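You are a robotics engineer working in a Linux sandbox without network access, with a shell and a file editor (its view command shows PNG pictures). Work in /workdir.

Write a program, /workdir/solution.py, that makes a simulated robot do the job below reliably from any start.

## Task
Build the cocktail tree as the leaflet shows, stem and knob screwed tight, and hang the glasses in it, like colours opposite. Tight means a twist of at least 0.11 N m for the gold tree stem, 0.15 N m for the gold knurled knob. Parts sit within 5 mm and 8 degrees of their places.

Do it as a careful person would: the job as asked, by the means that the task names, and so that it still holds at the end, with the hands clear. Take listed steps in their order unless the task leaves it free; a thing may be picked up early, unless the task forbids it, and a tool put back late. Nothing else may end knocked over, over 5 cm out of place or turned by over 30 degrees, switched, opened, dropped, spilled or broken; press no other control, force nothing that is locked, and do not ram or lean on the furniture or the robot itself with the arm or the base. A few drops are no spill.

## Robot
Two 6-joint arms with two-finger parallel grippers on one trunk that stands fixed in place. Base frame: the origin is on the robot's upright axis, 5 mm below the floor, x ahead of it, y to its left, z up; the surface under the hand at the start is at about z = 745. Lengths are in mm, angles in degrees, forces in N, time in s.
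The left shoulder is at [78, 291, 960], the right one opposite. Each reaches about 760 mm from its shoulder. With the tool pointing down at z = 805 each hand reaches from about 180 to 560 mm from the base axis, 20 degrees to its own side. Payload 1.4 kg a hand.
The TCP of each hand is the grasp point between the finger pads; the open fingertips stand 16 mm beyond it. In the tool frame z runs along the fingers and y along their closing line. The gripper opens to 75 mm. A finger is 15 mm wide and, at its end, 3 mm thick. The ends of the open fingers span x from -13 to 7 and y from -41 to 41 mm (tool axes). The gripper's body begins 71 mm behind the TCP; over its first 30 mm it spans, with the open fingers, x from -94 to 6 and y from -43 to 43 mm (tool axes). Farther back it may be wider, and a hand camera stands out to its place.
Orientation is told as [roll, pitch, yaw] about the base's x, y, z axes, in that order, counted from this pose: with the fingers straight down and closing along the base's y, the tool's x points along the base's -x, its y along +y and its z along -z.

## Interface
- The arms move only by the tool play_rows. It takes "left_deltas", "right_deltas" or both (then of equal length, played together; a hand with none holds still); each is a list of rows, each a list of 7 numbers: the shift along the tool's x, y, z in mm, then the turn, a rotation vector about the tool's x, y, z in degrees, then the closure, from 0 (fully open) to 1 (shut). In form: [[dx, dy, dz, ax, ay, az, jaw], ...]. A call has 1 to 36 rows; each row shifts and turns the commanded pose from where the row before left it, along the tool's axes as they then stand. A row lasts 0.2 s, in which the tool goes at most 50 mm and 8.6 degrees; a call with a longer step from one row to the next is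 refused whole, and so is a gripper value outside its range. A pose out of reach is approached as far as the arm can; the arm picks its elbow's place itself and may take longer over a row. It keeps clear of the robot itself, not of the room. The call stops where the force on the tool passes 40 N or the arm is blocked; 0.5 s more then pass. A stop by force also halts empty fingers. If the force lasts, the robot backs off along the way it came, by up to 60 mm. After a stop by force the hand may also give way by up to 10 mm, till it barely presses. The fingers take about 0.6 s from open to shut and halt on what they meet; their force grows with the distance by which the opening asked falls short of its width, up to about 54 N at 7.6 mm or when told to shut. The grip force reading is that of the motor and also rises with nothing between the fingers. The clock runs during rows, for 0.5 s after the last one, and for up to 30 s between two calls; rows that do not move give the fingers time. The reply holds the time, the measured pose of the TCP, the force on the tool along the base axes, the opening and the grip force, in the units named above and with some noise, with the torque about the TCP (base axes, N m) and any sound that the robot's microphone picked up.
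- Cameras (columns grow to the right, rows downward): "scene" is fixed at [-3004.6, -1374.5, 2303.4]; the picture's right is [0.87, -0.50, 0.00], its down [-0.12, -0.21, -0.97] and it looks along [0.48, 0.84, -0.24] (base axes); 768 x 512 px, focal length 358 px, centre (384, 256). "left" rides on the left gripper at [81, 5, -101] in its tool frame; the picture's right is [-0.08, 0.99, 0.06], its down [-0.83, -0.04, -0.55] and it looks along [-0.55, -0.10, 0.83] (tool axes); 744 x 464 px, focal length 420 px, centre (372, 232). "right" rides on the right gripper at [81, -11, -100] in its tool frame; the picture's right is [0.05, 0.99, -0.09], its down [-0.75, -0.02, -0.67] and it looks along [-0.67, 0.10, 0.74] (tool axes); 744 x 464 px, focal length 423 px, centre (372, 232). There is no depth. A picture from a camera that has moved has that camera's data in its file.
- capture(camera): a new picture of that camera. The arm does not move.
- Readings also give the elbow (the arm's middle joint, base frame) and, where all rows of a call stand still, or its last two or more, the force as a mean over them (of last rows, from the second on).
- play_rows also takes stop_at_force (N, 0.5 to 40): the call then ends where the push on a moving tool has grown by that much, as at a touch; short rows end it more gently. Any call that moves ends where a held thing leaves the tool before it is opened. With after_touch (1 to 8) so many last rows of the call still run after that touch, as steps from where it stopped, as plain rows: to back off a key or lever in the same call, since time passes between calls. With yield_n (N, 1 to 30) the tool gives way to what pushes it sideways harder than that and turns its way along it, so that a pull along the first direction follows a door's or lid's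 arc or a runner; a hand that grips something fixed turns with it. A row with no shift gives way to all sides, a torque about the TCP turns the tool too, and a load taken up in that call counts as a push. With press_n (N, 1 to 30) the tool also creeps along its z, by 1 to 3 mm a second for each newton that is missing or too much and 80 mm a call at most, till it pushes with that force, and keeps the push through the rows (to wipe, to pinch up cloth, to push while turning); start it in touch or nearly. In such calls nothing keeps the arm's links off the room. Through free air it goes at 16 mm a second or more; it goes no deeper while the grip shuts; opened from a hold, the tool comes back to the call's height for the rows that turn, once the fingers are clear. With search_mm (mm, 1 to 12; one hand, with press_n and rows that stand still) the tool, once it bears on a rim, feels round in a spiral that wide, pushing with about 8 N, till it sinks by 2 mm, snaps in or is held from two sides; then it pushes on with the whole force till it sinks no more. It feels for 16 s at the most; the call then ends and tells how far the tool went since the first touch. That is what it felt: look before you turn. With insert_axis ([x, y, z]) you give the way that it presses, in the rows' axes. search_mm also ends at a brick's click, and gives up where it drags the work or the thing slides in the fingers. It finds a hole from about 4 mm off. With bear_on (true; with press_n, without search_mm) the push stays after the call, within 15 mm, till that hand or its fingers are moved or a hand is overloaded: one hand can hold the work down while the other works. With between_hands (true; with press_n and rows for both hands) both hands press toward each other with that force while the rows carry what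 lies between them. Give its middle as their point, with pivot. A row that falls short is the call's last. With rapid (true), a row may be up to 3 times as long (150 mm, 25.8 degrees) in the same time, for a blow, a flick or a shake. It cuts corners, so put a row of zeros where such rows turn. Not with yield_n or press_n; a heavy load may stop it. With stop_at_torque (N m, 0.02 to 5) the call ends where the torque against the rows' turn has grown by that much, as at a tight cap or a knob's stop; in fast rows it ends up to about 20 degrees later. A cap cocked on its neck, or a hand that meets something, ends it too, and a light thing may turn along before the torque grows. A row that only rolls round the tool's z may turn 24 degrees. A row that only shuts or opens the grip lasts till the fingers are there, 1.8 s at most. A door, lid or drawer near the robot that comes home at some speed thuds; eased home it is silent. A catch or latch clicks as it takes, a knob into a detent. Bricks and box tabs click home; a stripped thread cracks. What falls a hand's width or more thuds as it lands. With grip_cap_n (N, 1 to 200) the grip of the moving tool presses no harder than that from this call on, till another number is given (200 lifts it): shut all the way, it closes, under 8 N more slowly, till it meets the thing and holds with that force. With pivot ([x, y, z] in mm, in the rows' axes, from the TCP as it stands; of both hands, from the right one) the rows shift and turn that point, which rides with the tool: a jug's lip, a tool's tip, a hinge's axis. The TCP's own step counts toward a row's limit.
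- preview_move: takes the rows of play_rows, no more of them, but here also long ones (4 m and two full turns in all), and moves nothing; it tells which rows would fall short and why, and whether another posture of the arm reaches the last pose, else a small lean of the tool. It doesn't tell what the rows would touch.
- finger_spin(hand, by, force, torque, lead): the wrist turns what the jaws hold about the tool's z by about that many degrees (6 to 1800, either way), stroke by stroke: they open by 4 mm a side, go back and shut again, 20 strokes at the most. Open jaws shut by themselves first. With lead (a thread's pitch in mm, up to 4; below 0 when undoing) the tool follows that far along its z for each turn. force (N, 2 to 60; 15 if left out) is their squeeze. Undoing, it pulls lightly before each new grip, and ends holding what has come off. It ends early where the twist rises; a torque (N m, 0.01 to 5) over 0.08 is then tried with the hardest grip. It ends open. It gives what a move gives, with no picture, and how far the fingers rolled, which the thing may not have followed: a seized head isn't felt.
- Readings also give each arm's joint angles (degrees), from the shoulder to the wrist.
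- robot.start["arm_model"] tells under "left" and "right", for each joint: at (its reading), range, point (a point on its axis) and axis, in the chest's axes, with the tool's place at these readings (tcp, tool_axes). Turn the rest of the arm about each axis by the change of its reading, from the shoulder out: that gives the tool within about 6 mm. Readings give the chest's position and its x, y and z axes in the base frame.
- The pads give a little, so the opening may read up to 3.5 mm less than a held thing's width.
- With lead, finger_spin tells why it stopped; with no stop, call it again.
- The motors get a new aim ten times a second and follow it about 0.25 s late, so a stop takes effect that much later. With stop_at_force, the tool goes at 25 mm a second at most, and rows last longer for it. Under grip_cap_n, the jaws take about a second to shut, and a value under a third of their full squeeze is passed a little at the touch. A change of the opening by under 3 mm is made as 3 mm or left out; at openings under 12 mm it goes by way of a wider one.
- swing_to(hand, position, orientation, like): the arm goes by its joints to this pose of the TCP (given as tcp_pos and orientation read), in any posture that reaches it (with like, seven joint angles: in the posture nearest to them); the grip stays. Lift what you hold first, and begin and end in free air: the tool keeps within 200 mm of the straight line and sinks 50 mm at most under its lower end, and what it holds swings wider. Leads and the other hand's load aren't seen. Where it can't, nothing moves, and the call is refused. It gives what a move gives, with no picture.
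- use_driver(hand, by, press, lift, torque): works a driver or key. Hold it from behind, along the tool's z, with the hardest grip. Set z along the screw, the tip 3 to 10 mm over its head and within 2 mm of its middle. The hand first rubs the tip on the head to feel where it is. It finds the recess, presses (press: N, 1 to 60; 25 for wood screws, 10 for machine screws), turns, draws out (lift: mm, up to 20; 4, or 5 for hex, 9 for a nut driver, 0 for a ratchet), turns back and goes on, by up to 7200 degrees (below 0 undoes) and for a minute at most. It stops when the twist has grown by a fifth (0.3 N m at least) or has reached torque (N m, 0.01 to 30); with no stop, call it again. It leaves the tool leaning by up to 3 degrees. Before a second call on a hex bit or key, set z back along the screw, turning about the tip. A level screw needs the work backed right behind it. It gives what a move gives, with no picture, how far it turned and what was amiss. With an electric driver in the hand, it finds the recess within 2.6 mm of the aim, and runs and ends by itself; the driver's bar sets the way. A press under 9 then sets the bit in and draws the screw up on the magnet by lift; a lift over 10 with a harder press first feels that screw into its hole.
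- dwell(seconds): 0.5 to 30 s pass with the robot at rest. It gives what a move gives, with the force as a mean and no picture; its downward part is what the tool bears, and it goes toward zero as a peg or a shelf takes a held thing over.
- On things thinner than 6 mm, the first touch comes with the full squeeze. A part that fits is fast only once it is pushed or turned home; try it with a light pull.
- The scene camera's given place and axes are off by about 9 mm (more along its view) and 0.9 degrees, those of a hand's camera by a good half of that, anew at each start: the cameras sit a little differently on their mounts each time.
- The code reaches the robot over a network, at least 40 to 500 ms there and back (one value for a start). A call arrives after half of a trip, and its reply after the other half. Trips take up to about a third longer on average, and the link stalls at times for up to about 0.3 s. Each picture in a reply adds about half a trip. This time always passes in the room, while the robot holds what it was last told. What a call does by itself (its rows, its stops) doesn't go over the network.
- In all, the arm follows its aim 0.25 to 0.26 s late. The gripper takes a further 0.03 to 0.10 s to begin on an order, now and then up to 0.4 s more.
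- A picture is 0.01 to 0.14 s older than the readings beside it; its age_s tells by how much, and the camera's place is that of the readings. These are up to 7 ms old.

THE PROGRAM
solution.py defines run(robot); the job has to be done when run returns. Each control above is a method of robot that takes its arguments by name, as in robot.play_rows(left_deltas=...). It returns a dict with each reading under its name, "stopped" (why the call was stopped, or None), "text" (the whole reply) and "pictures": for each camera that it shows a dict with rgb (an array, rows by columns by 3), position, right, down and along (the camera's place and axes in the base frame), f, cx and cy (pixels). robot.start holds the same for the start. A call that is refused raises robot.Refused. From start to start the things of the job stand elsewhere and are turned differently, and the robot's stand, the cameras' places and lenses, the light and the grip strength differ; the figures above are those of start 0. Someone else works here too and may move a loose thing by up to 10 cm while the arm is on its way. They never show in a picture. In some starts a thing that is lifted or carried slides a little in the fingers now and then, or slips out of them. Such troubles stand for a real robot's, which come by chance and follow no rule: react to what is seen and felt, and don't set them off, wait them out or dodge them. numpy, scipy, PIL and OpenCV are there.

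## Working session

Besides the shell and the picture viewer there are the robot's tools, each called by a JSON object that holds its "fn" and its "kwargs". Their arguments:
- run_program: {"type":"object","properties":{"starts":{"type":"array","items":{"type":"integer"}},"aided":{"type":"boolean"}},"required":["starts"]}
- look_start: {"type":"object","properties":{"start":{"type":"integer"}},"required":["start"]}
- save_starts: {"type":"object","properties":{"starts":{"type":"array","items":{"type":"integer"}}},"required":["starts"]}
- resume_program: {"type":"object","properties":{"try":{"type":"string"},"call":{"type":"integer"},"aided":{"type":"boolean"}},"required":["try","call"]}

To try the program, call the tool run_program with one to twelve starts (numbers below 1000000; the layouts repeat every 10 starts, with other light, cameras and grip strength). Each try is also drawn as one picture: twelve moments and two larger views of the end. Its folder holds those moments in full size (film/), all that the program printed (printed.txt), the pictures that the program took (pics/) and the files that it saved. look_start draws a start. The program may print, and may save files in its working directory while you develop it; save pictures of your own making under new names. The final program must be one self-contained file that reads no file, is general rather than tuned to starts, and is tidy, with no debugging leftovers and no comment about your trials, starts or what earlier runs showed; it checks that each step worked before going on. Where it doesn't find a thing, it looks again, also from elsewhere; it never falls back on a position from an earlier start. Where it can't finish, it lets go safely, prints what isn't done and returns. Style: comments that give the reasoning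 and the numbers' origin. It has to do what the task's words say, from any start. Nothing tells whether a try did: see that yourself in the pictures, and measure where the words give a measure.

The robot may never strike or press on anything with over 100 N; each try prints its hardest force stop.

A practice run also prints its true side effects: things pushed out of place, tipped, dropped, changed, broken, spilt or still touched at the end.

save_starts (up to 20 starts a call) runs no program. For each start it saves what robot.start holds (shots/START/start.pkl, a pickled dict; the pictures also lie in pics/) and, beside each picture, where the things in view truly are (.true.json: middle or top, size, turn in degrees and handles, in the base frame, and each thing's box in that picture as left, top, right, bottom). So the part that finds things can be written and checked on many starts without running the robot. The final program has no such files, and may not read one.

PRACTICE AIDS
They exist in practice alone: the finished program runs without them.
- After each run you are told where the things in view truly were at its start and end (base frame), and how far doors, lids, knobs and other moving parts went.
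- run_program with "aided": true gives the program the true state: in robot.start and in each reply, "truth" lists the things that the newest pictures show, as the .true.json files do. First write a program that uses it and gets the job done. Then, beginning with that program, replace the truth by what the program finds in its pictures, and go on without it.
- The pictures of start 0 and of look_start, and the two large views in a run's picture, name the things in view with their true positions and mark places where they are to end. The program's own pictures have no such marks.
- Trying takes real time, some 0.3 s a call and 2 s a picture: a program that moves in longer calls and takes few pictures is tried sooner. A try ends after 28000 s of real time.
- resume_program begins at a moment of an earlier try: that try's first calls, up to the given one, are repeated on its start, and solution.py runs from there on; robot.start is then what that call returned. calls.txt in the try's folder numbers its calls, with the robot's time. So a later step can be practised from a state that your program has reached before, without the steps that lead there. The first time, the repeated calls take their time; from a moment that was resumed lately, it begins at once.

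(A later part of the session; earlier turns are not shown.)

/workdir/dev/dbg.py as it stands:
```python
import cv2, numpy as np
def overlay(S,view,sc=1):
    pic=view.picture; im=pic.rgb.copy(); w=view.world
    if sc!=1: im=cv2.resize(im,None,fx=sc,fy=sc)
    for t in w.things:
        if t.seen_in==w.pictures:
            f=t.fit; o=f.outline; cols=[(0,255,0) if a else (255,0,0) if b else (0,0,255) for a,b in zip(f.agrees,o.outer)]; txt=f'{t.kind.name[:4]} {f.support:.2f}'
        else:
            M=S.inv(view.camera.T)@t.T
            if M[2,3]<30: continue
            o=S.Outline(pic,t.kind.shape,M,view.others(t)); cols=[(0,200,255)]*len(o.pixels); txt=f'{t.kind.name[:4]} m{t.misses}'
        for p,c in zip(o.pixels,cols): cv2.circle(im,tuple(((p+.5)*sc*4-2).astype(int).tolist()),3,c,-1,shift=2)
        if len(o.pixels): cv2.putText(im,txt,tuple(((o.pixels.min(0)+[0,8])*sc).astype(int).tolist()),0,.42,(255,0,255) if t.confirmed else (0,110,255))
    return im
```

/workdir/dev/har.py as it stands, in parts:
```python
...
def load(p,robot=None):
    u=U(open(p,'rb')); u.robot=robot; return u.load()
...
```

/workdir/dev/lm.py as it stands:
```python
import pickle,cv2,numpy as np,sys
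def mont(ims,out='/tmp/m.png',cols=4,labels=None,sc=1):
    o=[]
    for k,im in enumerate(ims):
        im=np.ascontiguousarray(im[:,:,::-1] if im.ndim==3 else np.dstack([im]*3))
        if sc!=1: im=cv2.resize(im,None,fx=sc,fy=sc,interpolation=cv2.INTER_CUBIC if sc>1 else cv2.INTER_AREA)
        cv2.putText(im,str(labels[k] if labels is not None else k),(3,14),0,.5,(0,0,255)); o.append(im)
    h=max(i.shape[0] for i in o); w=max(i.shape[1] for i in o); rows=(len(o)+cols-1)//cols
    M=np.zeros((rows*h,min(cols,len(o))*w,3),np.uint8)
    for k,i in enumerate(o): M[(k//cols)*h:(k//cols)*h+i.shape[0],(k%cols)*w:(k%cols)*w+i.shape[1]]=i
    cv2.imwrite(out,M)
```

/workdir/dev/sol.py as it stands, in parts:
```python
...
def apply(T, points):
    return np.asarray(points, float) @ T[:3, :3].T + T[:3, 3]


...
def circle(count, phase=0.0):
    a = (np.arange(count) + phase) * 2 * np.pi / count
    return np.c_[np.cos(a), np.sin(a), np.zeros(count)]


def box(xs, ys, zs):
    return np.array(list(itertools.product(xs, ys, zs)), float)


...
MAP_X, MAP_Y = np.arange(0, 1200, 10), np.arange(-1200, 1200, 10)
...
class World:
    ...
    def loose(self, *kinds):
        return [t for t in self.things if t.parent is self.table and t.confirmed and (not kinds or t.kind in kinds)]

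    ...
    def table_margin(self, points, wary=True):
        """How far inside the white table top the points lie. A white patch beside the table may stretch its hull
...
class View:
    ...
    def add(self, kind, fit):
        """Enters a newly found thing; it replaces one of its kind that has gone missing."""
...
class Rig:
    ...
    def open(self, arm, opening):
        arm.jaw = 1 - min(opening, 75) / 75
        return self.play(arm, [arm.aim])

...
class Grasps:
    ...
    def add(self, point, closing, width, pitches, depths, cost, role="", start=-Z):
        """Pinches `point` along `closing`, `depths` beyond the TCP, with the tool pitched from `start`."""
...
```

```bash
cd /workdir; sed -n '/^class Stop/,/^def plan_push/p' src/h_plan.py
```

```text
class Stop:
    """A pose in which a part is let go, and the one in which it then comes to rest."""

    def __init__(self, release, rest=None):
        self.release, self.rest = release, release if rest is None else rest
        self.cost, self.suits = 0.0, lambda rest: True


def room_around(world, points, leave_out=()):
    """Distance on the table from each point to the nearest thing, reserved place or table edge."""
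    room = np.minimum(world.table_margin(points) - 15, points[:, 0] - 180)
    for thing in world.things:
        if thing not in leave_out:
            room = np.minimum(room, cKDTree(apply(thing.T, thing.kind.bulk[::3])[:, :2]).query(points[:, :2])[0])
    for centre, radius in world.reserved:
        room = np.minimum(room, norm(points[:, :2] - centre[:2], axis=1) - radius)
    return room


def table_stops(world, thing):
    """Free places within easy reach, with the poses in which the part may be left there."""
    kind, grid = thing.kind, box(range(220, 700, 20), range(-760, 761, 20), [world.height])
    room = room_around(world, grid, [thing])
    for other in world.loose(*PARTS):  # a hand that reaches far lies low, and needs the table free before the part
        base = world.nearest_arm(other.middle).base
        if other is not thing and norm((other.middle - base)[:2]) > 620:
            room = np.minimum(room, norm((grid - other.middle - 120 * unit(base - other.middle))[:, :2], axis=1) - 30)
    far = np.min([norm((grid - arm.base)[:, :2], axis=1) for arm in world.arms], axis=0)
    merit, spots = np.where((room > 40) & (far < 640), np.minimum(room, 100) - abs(far - 380) / 5, -np.inf), []
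    while len(spots) < 16 and np.isfinite(merit.max()):
        spots.append(grid[merit.argmax()])
        merit[norm(grid - spots[-1], axis=1) < 110] = -np.inf
    R, height = kind.rests[0]
    manners = [(R, R, height)]
    if kind in (STEM, KNOB):
        manners.append((kind.rests[1][0], *kind.rests[1]))
    if kind is BRANCH:  # let go when rolled by 35 degrees it sinks onto peg and ring; it would balance at 60
        manners += [(rot(9 * Y) @ rot(roll * X), R, height) for roll in (-35, 35) if thing.T[2, 2] < 0.9]
        if thing.T[2, 2] < -0.3:  # from its back it goes end over end onto its ring, and tips onto its peg
            manners += [(rot(66 * Y), R, height)]
    R = squared_up(kind, thing.T)[:3, :3]
    if thing.parent is world.table and all(angle_between(R[2], resting[2]) > 20 for _, resting, _ in manners):
        manners.append((R, R, -(kind.shape.points @ R[2]).min()))  # just as it lies now
    stops = []
    for spot, (released, resting, height) in itertools.product(spots, manners):
        period = 1 if kind.shape.is_round and resting[2, 2] > 0.99 else kind.period
        lowest = kind.shape.points[(kind.shape.points @ released[2]).argmin()]  # it tips over this point
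        release = pose(released, resting @ lowest * [1, 1, 0] - released @ lowest)
        for yaw in range(0, period, 15 if kind is HUB else 30):
            turn = pose(rot(yaw * Z), spot) @ pose(p=-(resting @ kind.shape.middle) * [1, 1, 0])
            stops.append(Stop(turn @ release, turn @ pose(resting, Z * height)))
    skins = carried(np.array([stop.rest for stop in stops]), kind.skin)
    room = room_around(world, skins.reshape(-1, 3), [thing]).reshape(len(stops), -1).min(1)
    return [stop for stop, free in zip(stops, room) if free > 18]


class Leg:
    """One pick and put: by which arm, where to, and what each way of holding costs from then on."""

    def __init__(self, arm, stop, onward):
        self.arm, self.stop, self.onward = arm, stop, onward


def plan_leg(world, thing, goals, arms, role):
    """The first leg of the cheapest chain of picks and puts that ends with one of the arms at one of the goals."""
    obstacles = [Obstacles(world, arm, [thing], other_arm=False) for arm in world.arms]
    grasps, holder = GRASPS[thing.kind], thing.parent if thing.parent in world.arms else None
    if holder:
        grasps = grasps.with_actual(thing)
    finishing = [(arm in arms) & ((grasps.role == role) | (not role)) for arm in world.arms]
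    stops, exact = [Stop(squared_up(thing.kind, thing.T))] + goals, set()
    costs = np.full((2, 2, len(stops), len(grasps.cost)), np.inf)  # by taking or putting, arm, stop and way

    def work_out(putting, a, j):
        allowed = finishing[a] if 0 < j <= len(goals) else True
        if j == 0:
            costs[0, a, 0] = taking(obstacles[a], thing.kind, stops[0].rest)[1].min(1)
        else:
            T = stops[j].release if putting else stops[j].rest
            allowed = allowed & stops[j].suits(stops[j].rest)
            costs[putting, a, j] = grasp_costs(obstacles[a], grasps, T, allowed).min(1) + stops[j].cost
        exact.add((putting, a, j))

    def guess(T, allowed=(True, True)):
        tools = T @ grasps.tools
        cost, index = np.full((2, *tools.shape[:2]), np.inf), above_table(tools, grasps, world.height + 1)
        for a, arm in enumerate(world.arms):
            if norm((T[:3, 3] - arm.base)[:2]) < 780:
                cost[a][index] = 1.5 + awkwardness(tools[index], arm.joints(tools[index]))
        return [np.where(may, c.min(1), np.inf) for may, c in zip(allowed, cost)]

    def search():
        """Value iteration on guessed costs, which are worked out properly along the best chain only."""
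        for _ in range(150):
            left = np.where([0 < j <= len(goals) for j in range(len(stops))], 0, np.inf)
            for _ in range(4):
                onward = (costs[1] + left[:, None]).min(1) + grasps.cost + MOVE_COST
                left = np.minimum(left, (costs[0] + onward[:, None]).min((0, 2)))
            if np.isinf(left[0]):
                break
            chain, j = [], 0
            while left[j] > 0:
                a, way = np.unravel_index((costs[0, :, j] + onward).argmin(), onward.shape)
                chain.append((0, a, j))
                j = int((costs[1, a, :, way] + left).argmin())
                chain.append((1, a, j))
            if exact.issuperset(chain):
                _, a, j = chain[1]
                return left[0], Leg(world.arms[a], stops[j], (costs[1, a, j] + grasps.cost)[:, None])
            for link in set(chain) - exact:
                work_out(*link)
        return np.inf, None

    for a, arm in enumerate(world.arms):
        if holder:
            costs[0, a, 0, -1] = 0 if arm is holder else np.inf
            exact.add((0, a, 0))
        else:
            work_out(0, a, 0)
    if np.isinf(costs[0, :, 0]).all() or not goals:
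        return None
    costs[1, :, 1:] = np.stack([np.add(guess(goal.release, finishing), goal.cost) for goal in goals], axis=1)
    total, leg = search()
    if total > 2 * MOVE_COST + 3:
        between = table_stops(world, thing)
        stops += between
        for stop in between:
            take = guess(stop.rest)
            both = [take, take if abs(stop.release - stop.rest)[:3, :3].max() < 0.01 else guess(stop.release)]
            costs = np.concatenate([costs, np.array(both)[:, :, None]], axis=2)
        total, leg = search()
    return leg


# ======================================================================================================
# Pushing a part that lies too far away for a grasp
# ======================================================================================================

Push = collections.namedtuple("Push", "cost arm tool way")
PUSH_LENGTHS = np.arange(0, 81, 10)
RAKE = inv(GRASPS[BRANCH].tools[GRASPS[BRANCH].role == "rake"][-2, 0])  # a branch held by its peg end
SHUT_FINGERS = np.array([(x, side * (1 + thick), z) for a, b in zip(FINGER, FINGER[1:]) for side in (-1, 1)
                         for z, back, thick in np.linspace(a, b, 7) for x in np.arange(FINGER_FRONT, back, -4)])


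def plan_push(world, arm, thing, rake=None, leave_out=()):
```

```bash
cd /workdir/dev; cat > tm.py <<'E'
"""table maps with put-down spots and the hull of the things at the start"""
import glob,re
from har import *
from lm import mont
ims=[];L=[];seen=set()
for d in sorted(glob.glob('/workdir/runs/0[234]*'))[::-1]:
    st=int(d.split('start')[-1]); cks=sorted(glob.glob(d+'/ck/*.pkl'),key=lambda p:int(os.path.basename(p)[:-4]))
    if st in seen or len(cks)<8 or not cks[0].endswith('/0.pkl'): continue
    seen.add(st); w0=load(cks[1]).world; w=load(cks[-1]).world
    g=box(MAP_X,MAP_Y,[0]); m=w.table_margin(g).reshape(len(MAP_X),len(MAP_Y))
    im=np.zeros(m.shape+(3,),np.uint8); im[w.not_white>w.white]=(70,70,70); im[w.white>w.not_white]=(90,90,200); im[m>0]=(235,235,235)
    pts=np.vstack([apply(t.T,t.kind.skin) for t in w0.loose()]); px=lambda p:np.c_[(p[:,1]-MAP_Y[0])/10,p[:,0]/10].astype(np.int32)
    cv2.polylines(im,[cv2.convexHull(px(pts))],True,(0,160,0))
    for x in re.findall(r'put_down \w+ stop\[([^\]]*)\]',open(d+'/dev.txt').read()): cv2.circle(im,tuple(px(np.array([x.split()],float))[0].tolist()),1,(255,0,0),-1)
    ims.append(np.ascontiguousarray(im[::-1,::-1])); L.append(str(st))
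mont(ims,cols=6,labels=L,sc=1)
E
python3 tm.py
```

```text
(no output)
```

View /tmp/m.png

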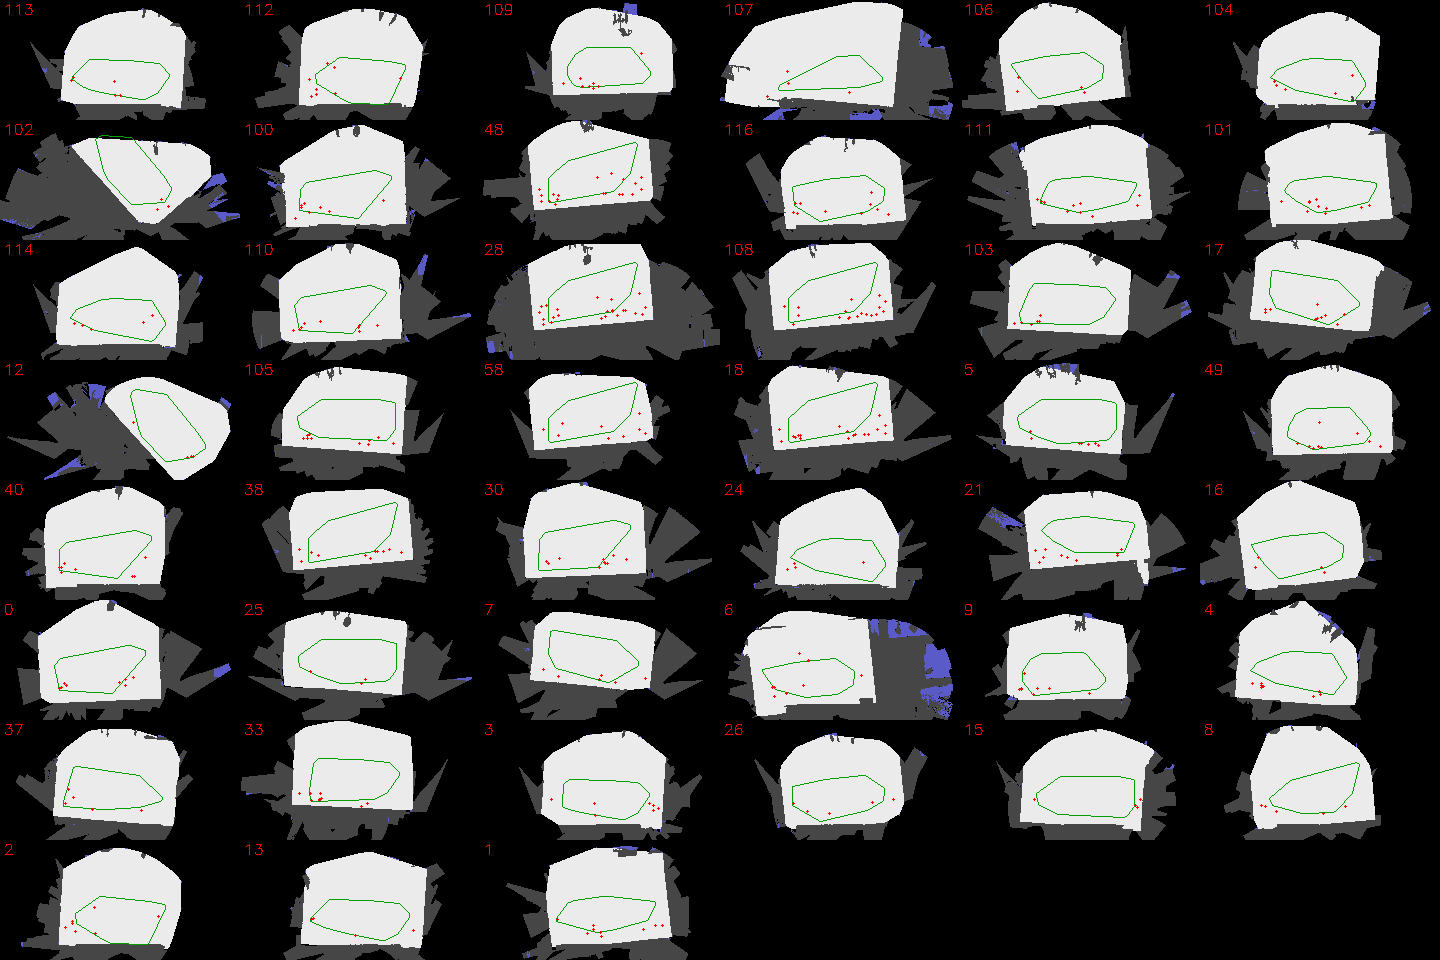

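```bash
cd /workdir; cat solution.py; wc -l src/*.py; ls runs | tail -20
```

```text
import sys; sys.path.insert(0,'/workdir/dev')
from har import *
alltrace()
def run(robot):
    limit(1500); drive(robot,most=7)
   104 src/a_base.py
   113 src/b_shape.py
    87 src/c_parts.py
   173 src/d_vision.py
   158 src/e_arm.py
   507 src/f_world.py
   273 src/g_motion.py
   381 src/h_plan.py
   267 src/i_handling.py
   579 src/j_build.py
  2642 total
037_start103
037_start108
037_start28
037_start48
038_start110
038_start111
038_start114
038_start116
039_start101
039_start111
039_start116
039_start48
040_start100
040_start102
040_start104
040_start106
041_start107
041_start109
041_start112
041_start113
```

```bash
cd /workdir; cat src/f_world.py
```

```text
# ======================================================================================================
# The world: one Kalman filter over both arms' errors, the cameras' mounts and the things' poses
# ======================================================================================================

PLATE = Shape().add_piece(box((-80, 152), (-440, 440), (800, 885)), BLACK)  # carries the arms; from pictures
GOLD_GROUND = Shape().add_turned([(radius + 2, z) for radius, z in BOSS], GOLD)  # no gold edge shows against it
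SLIPS = [pose(p=8 * Z) @ pose(rot(turn * Y), shift) @ pose(p=-8 * Z)  # first guesses at how a load moved in the pads
         for turn, shift in [(0, 8 * X), (0, -8 * X), (0, 8 * Z)] + [(turn, 0 * Z) for turn in (-40, -18, 18, 40)]]
MAP_X, MAP_Y = np.arange(0, 1200, 10), np.arange(-1200, 1200, 10)


def about_pads(local, shift, turn):
    """Covariance of a held thing's pose from how far it may slide and swivel at the pads, in the tool's axes."""
    lever = step_map(np.eye(3), local[:3, 3] - 5 * Z)
    return lever @ spread(shift, turn) @ lever.T


class Thing:
    """Something with an estimated pose `local` in its parent: the table, a hand or another thing."""

    def __init__(self, kind, parent, local):
        self.kind, self.parent, self.local = kind, parent, local
        self.seen_from, self.tried_from, self.seen_in, self.misses, self.fit = [], [], -1, 0, None
        self.seated, self.share = False, 0.0

    @property
    def T(self):
        return self.local if self.parent is None else self.parent.T @ self.local

    @property
    def middle(self):
        return apply(self.T, self.kind.shape.middle)

    @property
    def confirmed(self):
        """Seen at one place from two sides, which a figure on the leaflet would not be."""
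        return len(self.seen_from) > 1 and norm(np.ptp(self.seen_from, axis=0)) > 60

    def locate(self, size):
        above, J = (np.eye(4), np.zeros((6, size))) if self.parent is None else self.parent.locate(size)
        T = above @ self.local
        J = step_map(np.eye(3), T[:3, 3] - above[:3, 3]) @ J
        own = step_map(above)
        if self.kind and self.kind.shape.is_round:
            own[3:] -= np.outer(T[:3, 2], T[:3, 2] @ own[3:])
        J[:, self.slots] += own
        return T, J

    def correct(self, step):
        if self.kind and self.kind.shape.is_round:  # nothing can be known of a turn about its own axis
            step = step - np.r_[0, 0, 0, self.local[:3, 2] * (self.local[:3, 2] @ step[3:])]
        self.local = nudged(self.local, step)


class World:
    def __init__(self, arms):
        self.arms, self.nodes, self.things, self.P, self.pictures = arms, [], [], np.zeros((0, 0)), 0
        self.table = self.enter(Thing(None, None, pose(p=(0, 0, 742))), spread((0, 0, 10), 0))
        for arm in arms:
            self.enter(arm, np.diag(np.r_[ERROR_SPREAD, [0.5] * 3, [0.15] * 3] ** 2))
            arm.camera = self.enter(Thing(None, arm, arm.told_mount), spread(5, 0.35))
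        self.white, self.not_white = np.zeros((2, len(MAP_X), len(MAP_Y)))
        self.fence = np.zeros((0, 3))  # lines on the table beyond which the arms keep high
        self.reserved = []  # (centre, radius) of places on the table where nothing is to be left
        self.unlucky = []  # tool poses at which something went wrong

    # ---- the filter

    def enter(self, node, covariance):
        node.slots = len(self.P) + np.arange(len(covariance))
        self.P = np.pad(self.P, (0, len(covariance)))
        self.nodes.append(node)
        self.loosen(node, covariance)
        return node

    def loosen(self, node, covariance):
        self.P[np.ix_(node.slots, node.slots)] += covariance

    def attach(self, thing, parent, local, covariance):
        """Gives a thing a new parent and pose, and forgets what was known of the old one."""
        thing.parent, thing.local, thing.misses = parent, local, 0
        self.P[thing.slots], self.P[:, thing.slots] = 0, 0
        self.loosen(thing, covariance)

    def shove(self, thing, by, doubt):
        thing.local = shifted(thing.local, by)
        self.loosen(thing, spread((doubt, doubt, 0), 0))

    def forget(self, thing):
        self.P = np.delete(np.delete(self.P, thing.slots, 0), thing.slots, 1)
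        self.things.remove(thing)
        self.nodes.remove(thing)
        for node in self.nodes:
            node.slots = node.slots - 6 * (node.slots > thing.slots[0])

    def update(self, H, miss, noise, gate=np.inf):
        """Kalman update for `miss + H @ step = 0`. A miss counts less near the gate, and beyond it not at all."""
        S = H @ self.P @ H.T + noise
        surprise = miss @ np.linalg.solve(S, miss) / gate
        if surprise > 1:
            return False
        S = S + noise * max(0, 3 * surprise - 1)
        gain = np.linalg.solve(S, H @ self.P).T
        self.P -= gain @ S @ gain.T
        self.P = (self.P + self.P.T) / 2
        for node in self.nodes:
            node.correct(-gain[node.slots] @ miss)
        return True

    def relative(self, viewer, node):
        """A node's pose in another's frame, and its derivative by the state."""
        (C, by_viewer), (T, J) = viewer.locate(len(self.P)), node.locate(len(self.P))
        return inv(C) @ T, step_map(C[:3, :3].T) @ (J - step_map(np.eye(3), T[:3, 3] - C[:3, 3]) @ by_viewer)

    def absorb(self, camera, node, shape, fit, gate=np.inf):
        M, J = self.relative(camera, node)
        step = step_between(fit.M, M)
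        if shape.is_round:  # a turn about its own axis does not show
            step[3:] = rotvec(swing(fit.M[:3, 2], M[:3, 2]))
            J[3:] -= np.outer(M[:3, 2], M[:3, 2] @ J[3:])
        strength, axes = np.linalg.eigh(fit.information)
        root, axes = np.sqrt(strength[strength > 1e-4]), axes[:, strength > 1e-4].T
        A = axes * root[:, None]
        # Outlines are only so exact, least of all those of the refracting glasses and of the knob that mirrors the hub.
        vague = shape.colours[0] in (PINK, PURPLE) or shape is KNOB.shape and node.seated
        inexact = (3.0 if vague else 1.0) ** 2 * spread(0.12, 0.2)
        inexact[:3, :3] += np.outer(M[:3, 3], M[:3, 3]) * inexact[0, 0] / 30 ** 2
        return self.update(A @ J, A @ step - axes @ fit.gradient / root, np.eye(len(A)) + A @ inexact @ A.T, gate)

    def settle(self, thing):
        """Tells the filter that a loose thing lies flat on the table, if it seems to."""
        for R, height in thing.kind.rests[:1 if thing.kind is BRANCH else None]:
            up = thing.local[:3, :3] @ R[2]
            if thing.kind.shape.is_round and abs(R[2, 2]) < 0.5:
                axis = thing.local[:3, 2]
                rows, miss = [np.r_[0, 0, 0, unit(np.cross(axis, Z))]], [(axis[2] - R[2, 2]) / DEG]
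            else:
                rows, miss = [*np.eye(6)[3:5]], [*rotvec(swing(Z, up))[:2]]
            H = np.zeros((len(rows) + 1, len(self.P)))
            H[:, thing.slots] = [np.eye(6)[2], *rows]
            if self.update(H, np.r_[thing.local[2, 3] - height, miss], np.diag([0.3] + [0.2] * len(rows)) ** 2, 14):
                return True
        return False

    def pin(self, thing, position, play):
        """Tells the filter that a thing's seat holds it upright at that position, within some play (mm and degrees)."""
        H = np.zeros((5, len(self.P)))
        H[:, thing.slots[:5]] = np.eye(5)
        miss = np.r_[thing.local[:3, 3] - position, rotvec(swing(Z, thing.local[:3, 2]))[:2]]
        self.update(H, miss, play ** 2 * np.eye(5))
        thing.seated = True

    # ---- what is known

    @property
    def height(self):
        return self.table.local[2, 3]

    def loose(self, *kinds):
        return [t for t in self.things if t.parent is self.table and t.confirmed and (not kinds or t.kind in kinds)]

    def nearest_arm(self, point):
        return min(self.arms, key=lambda arm: norm(point - arm.base))

    def remoteness(self, thing):
        return norm(thing.middle - self.nearest_arm(thing.middle).base)

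    def lacking(self):
        """The kinds of which not every piece is accounted for."""
        sure = [t.kind for t in self.things if t.confirmed and (t.parent is not self.table or not t.misses)]
        return [kind for kind in KINDS if sure.count(kind) < kind.count]

    def table_margin(self, points, wary=True):
        """How far inside the white table top the points lie. A white patch beside the table may stretch its hull
        out over the floor, so a wary answer leaves out all dark cells that are joined to the outside."""
        top = cv2.morphologyEx((self.white > self.not_white).astype(np.uint8), cv2.MORPH_OPEN, np.ones((3, 3)))
        count, labels, stats, _ = cv2.connectedComponentsWithStats(top)
        if count < 2:
            return np.zeros(len(points))
        cells = cv2.findNonZero((labels == 1 + stats[1:, cv2.CC_STAT_AREA].argmax()).astype(np.uint8))
        top = cv2.fillConvexPoly(np.zeros_like(top), cv2.convexHull(cells), 1) > 0
        if wary:
            top = ndimage.binary_fill_holes(top & (self.white >= self.not_white))
        margin = 10 * (ndimage.distance_transform_edt(top) - ndimage.distance_transform_edt(~top)) - 5
        return ndimage.map_coordinates(margin, (points[:, :2] - [MAP_X[0], MAP_Y[0]]).T / 10, order=1, mode="nearest")

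    # ---- taking in a picture

    def see(self, arm, data):
        self.pictures += 1
        arm.read = camera_pose(data) @ inv(arm.told_mount)  # the same reading, with more digits
        # What the error model leaves over (about 0.5 mm and 0.15 degrees) is remembered only for nearby postures.
        q = arm.joints(arm.read)
        memory, wobble = np.exp(-0.05 - norm(q - arm.pictured_at) / 50), arm.slots[-6:]
        arm.wobble, arm.pictured_at = arm.wobble * memory, q
        self.P[wobble] *= memory
        self.P[:, wobble] *= memory
        self.P[np.ix_(wobble, wobble)] += (1 - memory ** 2) * spread(0.6, 0.15)
        view = View(self, arm, Picture(data, arm.whites))
        view.fit_fingers()
        order = sorted(self.things, key=lambda t: (t is not arm.held, not t.confirmed, KINDS.index(t.kind)))
        # A thing that does not fit at first gets a second chance once the others have pinned the camera down.
        for thing in [t for t in order if view.track(t, t is arm.held) is False]:
            if thing is arm.held or view.track(thing, True) is False:
                thing.misses += 1
        view.map_table()
        for thing in order:
            if thing.kind is BRANCH and thing.parent is self.table and thing.seen_in == self.pictures:
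                view.challenge(thing)
        view.discover()
        for thing in list(self.things):
            if thing.parent is self.table and thing.kind is not FOOT and self.is_phantom(thing):
                self.forget(thing)
        return view

    def is_phantom(self, thing):
        """Whether a thing has been missed too often, or would have to lie inside the foot or the rest."""
        points = apply(thing.T, thing.kind.skin)
        return thing.misses > (2 if thing.confirmed else 0) or any(
            (other.kind.shape.distance(apply(inv(other.T), points)) < -1).mean() > 0.35
            for other in self.loose(FOOT, REST) if other is not thing and other.seen_in == self.pictures)


class View:
    """The work on one picture."""

    def __init__(self, world, arm, picture):
        self.world, self.arm, self.picture, self.camera = world, arm, picture, arm.camera
        self.hand = hand_shape(round(arm.opening, 1))
        self.robot = [(PLATE, np.eye(4))] + [b for a in world.arms if a is not arm for b in a.bodies()]

    def bodies(self, things):
        back = inv(self.camera.T)
        return [(self.hand, inv(self.camera.local))] + [(shape, back @ T) for shape, T in self.robot + [
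            (t.kind.shape, t.T) for t in things]]

    def others(self, thing=None):
        things, table = self.world.things, self.world.table
        return self.bodies([t for t in things if t is not thing and not (t.misses and t.parent is table)])

    def fit_fingers(self):
        """The fingers in the picture tell where the camera really sits on the hand."""
        if self.arm.held is None and len(self.camera.seen_from) < 8:
            M, J = self.world.relative(self.camera, self.arm)
            reaches = (5, 3, 2) if self.camera.seen_from else (45, 25, 12, 6, 3, 2)
            fit = Fit(self.picture, self.hand, M, J @ self.world.P @ J.T + spread(0.5, 0.1), reaches=reaches)
            if fit.support > 0.6 and self.world.absorb(self.camera, self.arm, self.hand, fit, 40):
                self.camera.seen_from.append(self.camera.T[:3, 3])

    def convincing(self, kind, fit, least):
        """Whether enough of a fitted outline is there, and filled with the right material."""
        if fit.support < least or fit.count < 14:
            return False
        outline = fit.outline
        pixels = (outline.pixels - 2.5 * outline.normal)[outline.outer & (outline.colour == kind.colour)]
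        return len(pixels) < 10 or all(sample(maps[kind.colour], pixels[None]).mean() > share
                                       for maps, share in ((self.picture.maps, 0.15), (self.picture.may_be, 0.33)))

    def track(self, thing, may_have_moved):
        """Looks for a known thing where it should be. True: found. False: missing. None: out of sight."""
        world, picture, kind = self.world, self.picture, thing.kind
        M, J = world.relative(self.camera, thing)
        middle, radius = apply(M, kind.shape.middle), kind.shape.radius
        if middle[2] < 30 or norm(middle) > 900 or not picture.inside(
                picture.project(middle), -picture.f * radius / middle[2]):
            return None
        thing.tried_from.append(self.camera.T[:3, 3])
        others = self.others(thing)
        if thing.parent is not world.table and kind is STEM:
            others += [(GOLD_GROUND, inv(self.camera.T) @ foot.T) for foot in world.loose(FOOT)]
        outline = Outline(picture, kind.shape, M, others)
        showing = outline.outer.sum() / outline.whole
        if outline.outer.sum() < 20 or showing < 0.15:
            return None
        known = J @ world.P @ J.T
        at_middle = step_map(np.eye(3), middle - M[:3, 3])
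        sideways = np.cross(unit(middle), np.eye(3)) @ at_middle[:3]
        blur = np.sqrt(np.trace(sideways @ known @ sideways.T)) * picture.f / middle[2]  # in pixels
        from_middle = np.linalg.inv(at_middle)
        loose = 4 * known + from_middle @ spread(1, 1.5) @ from_middle.T
        begins = [M, self.slide(kind, M, others, 3 * blur)] if blur > 5 else [M]
        fits = [Fit(picture, kind.shape, M, loose, others, (10, 6, 4, 3, 2), begin) for begin in begins]
        fit = unmoved = max(fits, key=lambda f: f.count * f.support)
        moves = self.moves(thing) if may_have_moved else []
        if moves:  # a thing that has slid along itself still fits its old outline in part
            loose = loose + sum(J[:, thing.slots] @ move @ J[:, thing.slots].T for move, _ in moves)
            begins = [M, self.slide(kind, M, others, 3 * blur + 25 * picture.f / middle[2])]
            if thing.parent in world.arms and fit.support < 0.7:
                begins += [M @ inv(thing.local) @ slip @ thing.local for slip in SLIPS]
            fits = [Fit(picture, kind.shape, M, loose, others, (20, 12, 8, 5, 3, 2), begin) for begin in begins]
            fit = max([unmoved, *fits], key=lambda f: f.count * f.support * (1.3 if f is unmoved else 1))
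        found = self.convincing(kind, fit, 0.42 if fit is unmoved and blur <= 5 else 0.55)
        found &= fit.share > (0.25 if blur > 5 else 0.08)
        if found and not world.absorb(self.camera, thing, kind.shape, fit, 30):
            if not may_have_moved:
                return False
            found = thing.confirmed and fit.support > 0.55 and any(
                fit.share > share and self.follow(thing, fit, move) for move, share in moves)
        if not found:
            return False if showing > 0.45 and norm(middle) < 650 or thing.parent is not world.table else None
        self.sighted(thing, fit)
        return True

    def moves(self, thing):
        """The ways in which a thing can have moved: (covariance, share of its outline that has to bear it out)."""
        if thing.parent in self.world.arms:  # to overrule the holder's much nearer camera takes a fuller view
            overrule = thing.parent is not self.arm and thing.seen_in == self.world.pictures - 1
            return [(about_pads(thing.local, (8, 0, 8), (0, 15, 0)), max(0.35, thing.share) if overrule else 0.2)]
        if thing.parent is self.world.table:
            return [(spread((15, 15, 0), (0, 0, 15)), 0.25)] + [(spread(8, 10), 0.65)] * (thing.kind in PARTS)
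        return [(spread(0, (0, 0, 15)) if thing.seated else spread(8, 10), 0.25)]

    def follow(self, thing, fit, move):
        """Takes in the fit if that move explains it."""
        world = self.world
        world.loosen(thing, move)
        if not world.absorb(self.camera, thing, thing.kind.shape, fit, 30):
            world.loosen(thing, -move)
            return False
        if thing.parent is world.table and move[2, 2]:
            world.settle(thing)
        return True

    def sighted(self, thing, fit):
        thing.seen_from.append(self.camera.T[:3, 3])
        thing.seen_in, thing.misses, thing.fit, thing.share = self.world.pictures, 0, fit, fit.share

    def evidence(self, colour, hidden):
        """+1 where the material shows, -1 where it does not, 0 where nothing can be said."""
        evidence = 2 * self.picture.maps[colour] - 1
        if colour == GOLD:  # gold can glare white
            evidence[(self.picture.bright > 250) & (evidence < -0.4)] = -0.4
        return evidence * (1 - hidden)

    def match(self, kind, stack, evidence, around, reach):
        """Slides the silhouette of each pose in a stack over the evidence; returns the scores and shifted poses."""
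        picture = self.picture
        middles = stack[:, :3, :3] @ kind.shape.middle + stack[:, :3, 3]
        cell = max(1.0, kind.cell * picture.f / middles[0, 2])
        points = kind.bulk @ stack[:, :3, :3].transpose(0, 2, 1) + stack[:, None, :3, 3]
        cells = np.rint((picture.project(points) - picture.project(middles)[:, None]) / cell).astype(int)
        half, steps = min(int(abs(cells).max()), 90), int(reach / cell) + 1
        corner = around - cell * (half + steps)
        patch = cv2.warpAffine(evidence, np.c_[np.eye(2) * cell, corner], (2 * (half + steps) + 1,) * 2,
                               flags=cv2.INTER_LINEAR | cv2.WARP_INVERSE_MAP)
        up = self.camera.T[2, :3]
        scores, moved = [], []
        for M, middle, at in zip(stack, middles, np.clip(cells, -half, half) + half):
            template = np.zeros((2 * half + 1,) * 2, np.float32)
            template[at[:, 1], at[:, 0]] = 1
            _, score, _, where = cv2.minMaxLoc(cv2.matchTemplate(patch, template, cv2.TM_CCORR))
            ray = picture.rays(around + (np.array(where) - steps) * cell)
            steep = max(unit(ray) @ up, unit(middle) @ up) < -0.3  # then keep the height, else the distance
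            scores.append(score * cell ** 2)
            moved.append(shifted(M, ray * ((middle @ up) / (ray @ up) if steep else middle[2]) - middle))
        return np.array(scores), moved

    def slide(self, kind, M, others, reach):
        near = norm(apply(M, kind.shape.middle)) + 10
        hidden = self.picture.paint([(shape, N) for shape, N in others if shape.colours[0] in (BLACK, kind.colour)
                                     or shape.radius < 80 and norm(apply(N, shape.middle)) < near])
        around = self.picture.project(apply(M, kind.shape.middle))
        return self.match(kind, M[None], self.evidence(kind.colour, hidden), around, min(reach, 120))[1][0]

    def map_table(self):
        """Counts for each cell of the table's plane how often it looked white and how often not."""
        picture, world = self.picture, self.world
        grid = np.stack([*np.meshgrid(MAP_X, MAP_Y, indexing="ij"), np.full(world.white.shape, world.height)], -1)
        points = apply(inv(self.camera.T), grid)
        pixels = picture.project(points)
        shows = picture.inside(pixels, 2) & (points[..., 2] > 50) & (norm(points, axis=-1) < 2.5 * (
            self.camera.T[2, 3] - world.height)) & (sample(picture.paint(self.others(), 6), pixels) == 0)
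        white = (sample(picture.chroma, pixels) < 0.09) & (sample(picture.bright, pixels) > 0.45 * np.percentile(
            picture.bright[::8, ::8], 90))
        world.white += shows & white
        world.not_white += shows & ~white

    def on_plane(self, pixel, height):
        C = self.camera.T
        ray = C[:3, :3] @ self.picture.rays(pixel)
        return C[:3, 3] + ray * (self.world.height + height - C[2, 3]) / min(ray[2], -1e-3)

    def discover(self):
        """Tries to explain each patch of a part's material that no known thing accounts for."""
        picture = self.picture
        for colour in (MARBLE, BEECH, PINK, PURPLE, WALNUT, GOLD):
            kinds, tried = [k for k in KINDS if k.colour == colour], np.zeros(picture.bright.shape, np.uint8)
            if not set(kinds) & set(self.world.lacking()):
                continue
            least = {MARBLE: 5000, BEECH: 4000, GOLD: 300}.get(colour, 1100)  # mm2: about a third of a silhouette
            hidden = None
            for _ in range(10):
                if hidden is None:
                    others = self.others()
                    hidden = self.explained(colour, others)
                free = (picture.maps[colour] > 0.5).astype(np.uint8) & ~hidden & ~tried
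                free = cv2.morphologyEx(cv2.medianBlur(free, 3), cv2.MORPH_CLOSE, np.ones((5, 5), np.uint8))
                _, labels, stats, centres = cv2.connectedComponentsWithStats(free)
                patches = []
                for label in np.flatnonzero(stats[1:, cv2.CC_STAT_AREA] > 80) + 1:
                    at = self.on_plane(centres[label], 15)
                    depth = apply(inv(self.camera.T), at)[2]
                    area = stats[label, cv2.CC_STAT_AREA] * (depth / picture.f) ** 2
                    boss = any(t.kind is FOOT and norm((t.T[:3, 3] - self.on_plane(centres[label], BOSS_TOP))[:2]) < 15
                               for t in self.world.things) and colour == GOLD
                    if least < area < 35 * least and depth < 850 and not boss and self.surrounded(labels == label) \
                            and self.world.table_margin(at[None], wary=False)[0] > 0:
                        patches.append((area, label))
                if not patches:
                    break
                label = max(patches)[1]
                corner, size = stats[label, :2], stats[label, 2:4]
                kind, fit = self.identify(kinds, corner + size / 2, size.max() / 2, stats[label, cv2.CC_STAT_AREA],
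                                          self.evidence(colour, hidden), others)
                if fit and self.add(kind, fit):
                    hidden = None
                else:
                    tried |= labels == label

    def surrounded(self, patch):
        """Whether a patch has table top beside it, unlike the floor or the things on other furniture."""
        picture = self.picture
        patch = patch[::2, ::2].astype(np.uint8)
        around = cv2.dilate(patch, np.ones((15, 15), np.uint8)) > patch
        table = (picture.chroma < 0.1) & (picture.bright > 85) | (picture.maps[MARBLE] > 0.5)
        return table[::2, ::2][around].mean() > 0.15

    def explained(self, colour, bodies):
        """The pixels in which no further thing of that material could show."""
        picture = self.picture
        taken = picture.paint([b for b in bodies if b[0].colours[0] in (BLACK, colour) or b[0].radius < 85], 3)
        if colour == WALNUT:  # beech has the same hue but is brighter
            light = picture.bright > 0.72 * np.percentile(picture.bright[::8, ::8], 90)
            taken |= picture.paint([b for b in bodies if b[0] is REST.shape], 3) & light
        return taken

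    def challenge(self, thing):
        """A branch's ring fits whichever way its bar points, so a poor fit has to stand against other poses."""
        old = thing.fit
        if old.support < 0.88 and old.share > 0.6 * old.support:
            others, around = self.others(thing), self.picture.project(apply(old.M, RING_MIDDLE))
            evidence = self.evidence(GOLD, self.explained(GOLD, others))
            _, fit = self.identify([BRANCH], around, 45 * self.picture.f / old.M[2, 3], 300, evidence, others)
            if fit and self.merit(fit) > 1.2 * self.merit(old) and norm(step_between(old.M, fit.M)[3:]) > 12:
                if abs(apply(self.camera.T @ fit.M, BRANCH.skin)[:, 2].min() - self.world.height) < 12:
                    self.put(thing, fit)

    def identify(self, kinds, around, reach, area, evidence, others):
        """Tries every resting pose of the kinds on a patch; returns the kind and fit that explain it best."""
        back = inv(self.camera.T)
        best = (0, None, None)
        for kind in kinds:
            stack = []
            for R, height in kind.rests:
                upright = R[2, 2] > 0.99
                period = 1 if upright and kind.shape.is_round else kind.period if upright else 360
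                for yaw in range(0, period, 12 if kind.shape.radius > 50 else 18):
                    turned = rot(yaw * Z) @ R
                    middle = turned @ kind.shape.middle
                    stack.append(back @ pose(turned, self.on_plane(around, height + middle[2]) - middle))
            reach = max(reach, 0.6 * kind.shape.radius * self.picture.f / stack[0][2, 3])
            scores, moved = self.match(kind, np.array(stack), evidence, around, reach)
            for index in np.argsort(-scores)[:8 if kind is BRANCH else 3]:
                if scores[index] < 0.12 * min(area, 3000):
                    break
                M = moved[index]
                about = step_map(back, M[:3, 3] - apply(M, kind.shape.middle))
                tilt = 12 if kind is BRANCH else 4
                loose = about @ spread(12, (tilt, tilt, 15)) @ about.T
                fit = Fit(self.picture, kind.shape, M, loose, others, (14, 9, 6, 4, 3, 2))
                if self.convincing(kind, fit, 0.55 if kind in GLASSES else 0.66) and fit.share > 0.38:
                    best = max(best, (self.merit(fit) * kind.shape.spacing, kind, fit), key=lambda entry: entry[0])
        return best[1:]

    def merit(self, fit):
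        """From above a branch looks much the same on its back. That is rare, and without a prop it then lies level."""
        up = (self.camera.T @ fit.M)[2]
        return fit.count * fit.support ** 2 * (1 if up[2] > -0.5 else 0.85 if abs(up[0]) < 0.13 else 0.55)

    def add(self, kind, fit):
        """Enters a newly found thing; it replaces one of its kind that has gone missing."""
        world = self.world
        local = inv(world.table.T) @ self.camera.T @ fit.M
        for other in world.things:
            alike = other.kind.colour == kind.colour or (other.kind, kind) == (REST, HUB)  # its end grain is dark
            if alike and other.seen_in == world.pictures and other.kind.shape.radius >= kind.shape.radius:
                if (other.kind.shape.distance(apply(inv(other.fit.M) @ fit.M, kind.bulk)) < 1).mean() > 0.3:
                    return False  # it is a piece of that other thing
        same = [t for t in world.things if t.kind is kind]
        gone = [t for t in same if t.seen_in < world.pictures and (kind is FOOT or t.misses and t in world.loose())]
        thing = min(gone, key=lambda t: norm(t.local[:3, 3] - local[:3, 3]), default=None)
        if thing is None or thing.confirmed and norm(thing.local[:3, 3] - local[:3, 3]) > 160:
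            if kind is FOOT and same:
                return False
            thing = world.enter(Thing(kind, world.table, local), np.zeros((6, 6)))
            world.things.append(thing)
        self.put(thing, fit)
        return True

    def put(self, thing, fit):
        world = self.world
        world.attach(thing, world.table, inv(world.table.T) @ self.camera.T @ fit.M, spread(40, 20))
        world.absorb(self.camera, thing, thing.kind.shape, fit)
        world.settle(thing)
        self.sighted(thing, fit)
```

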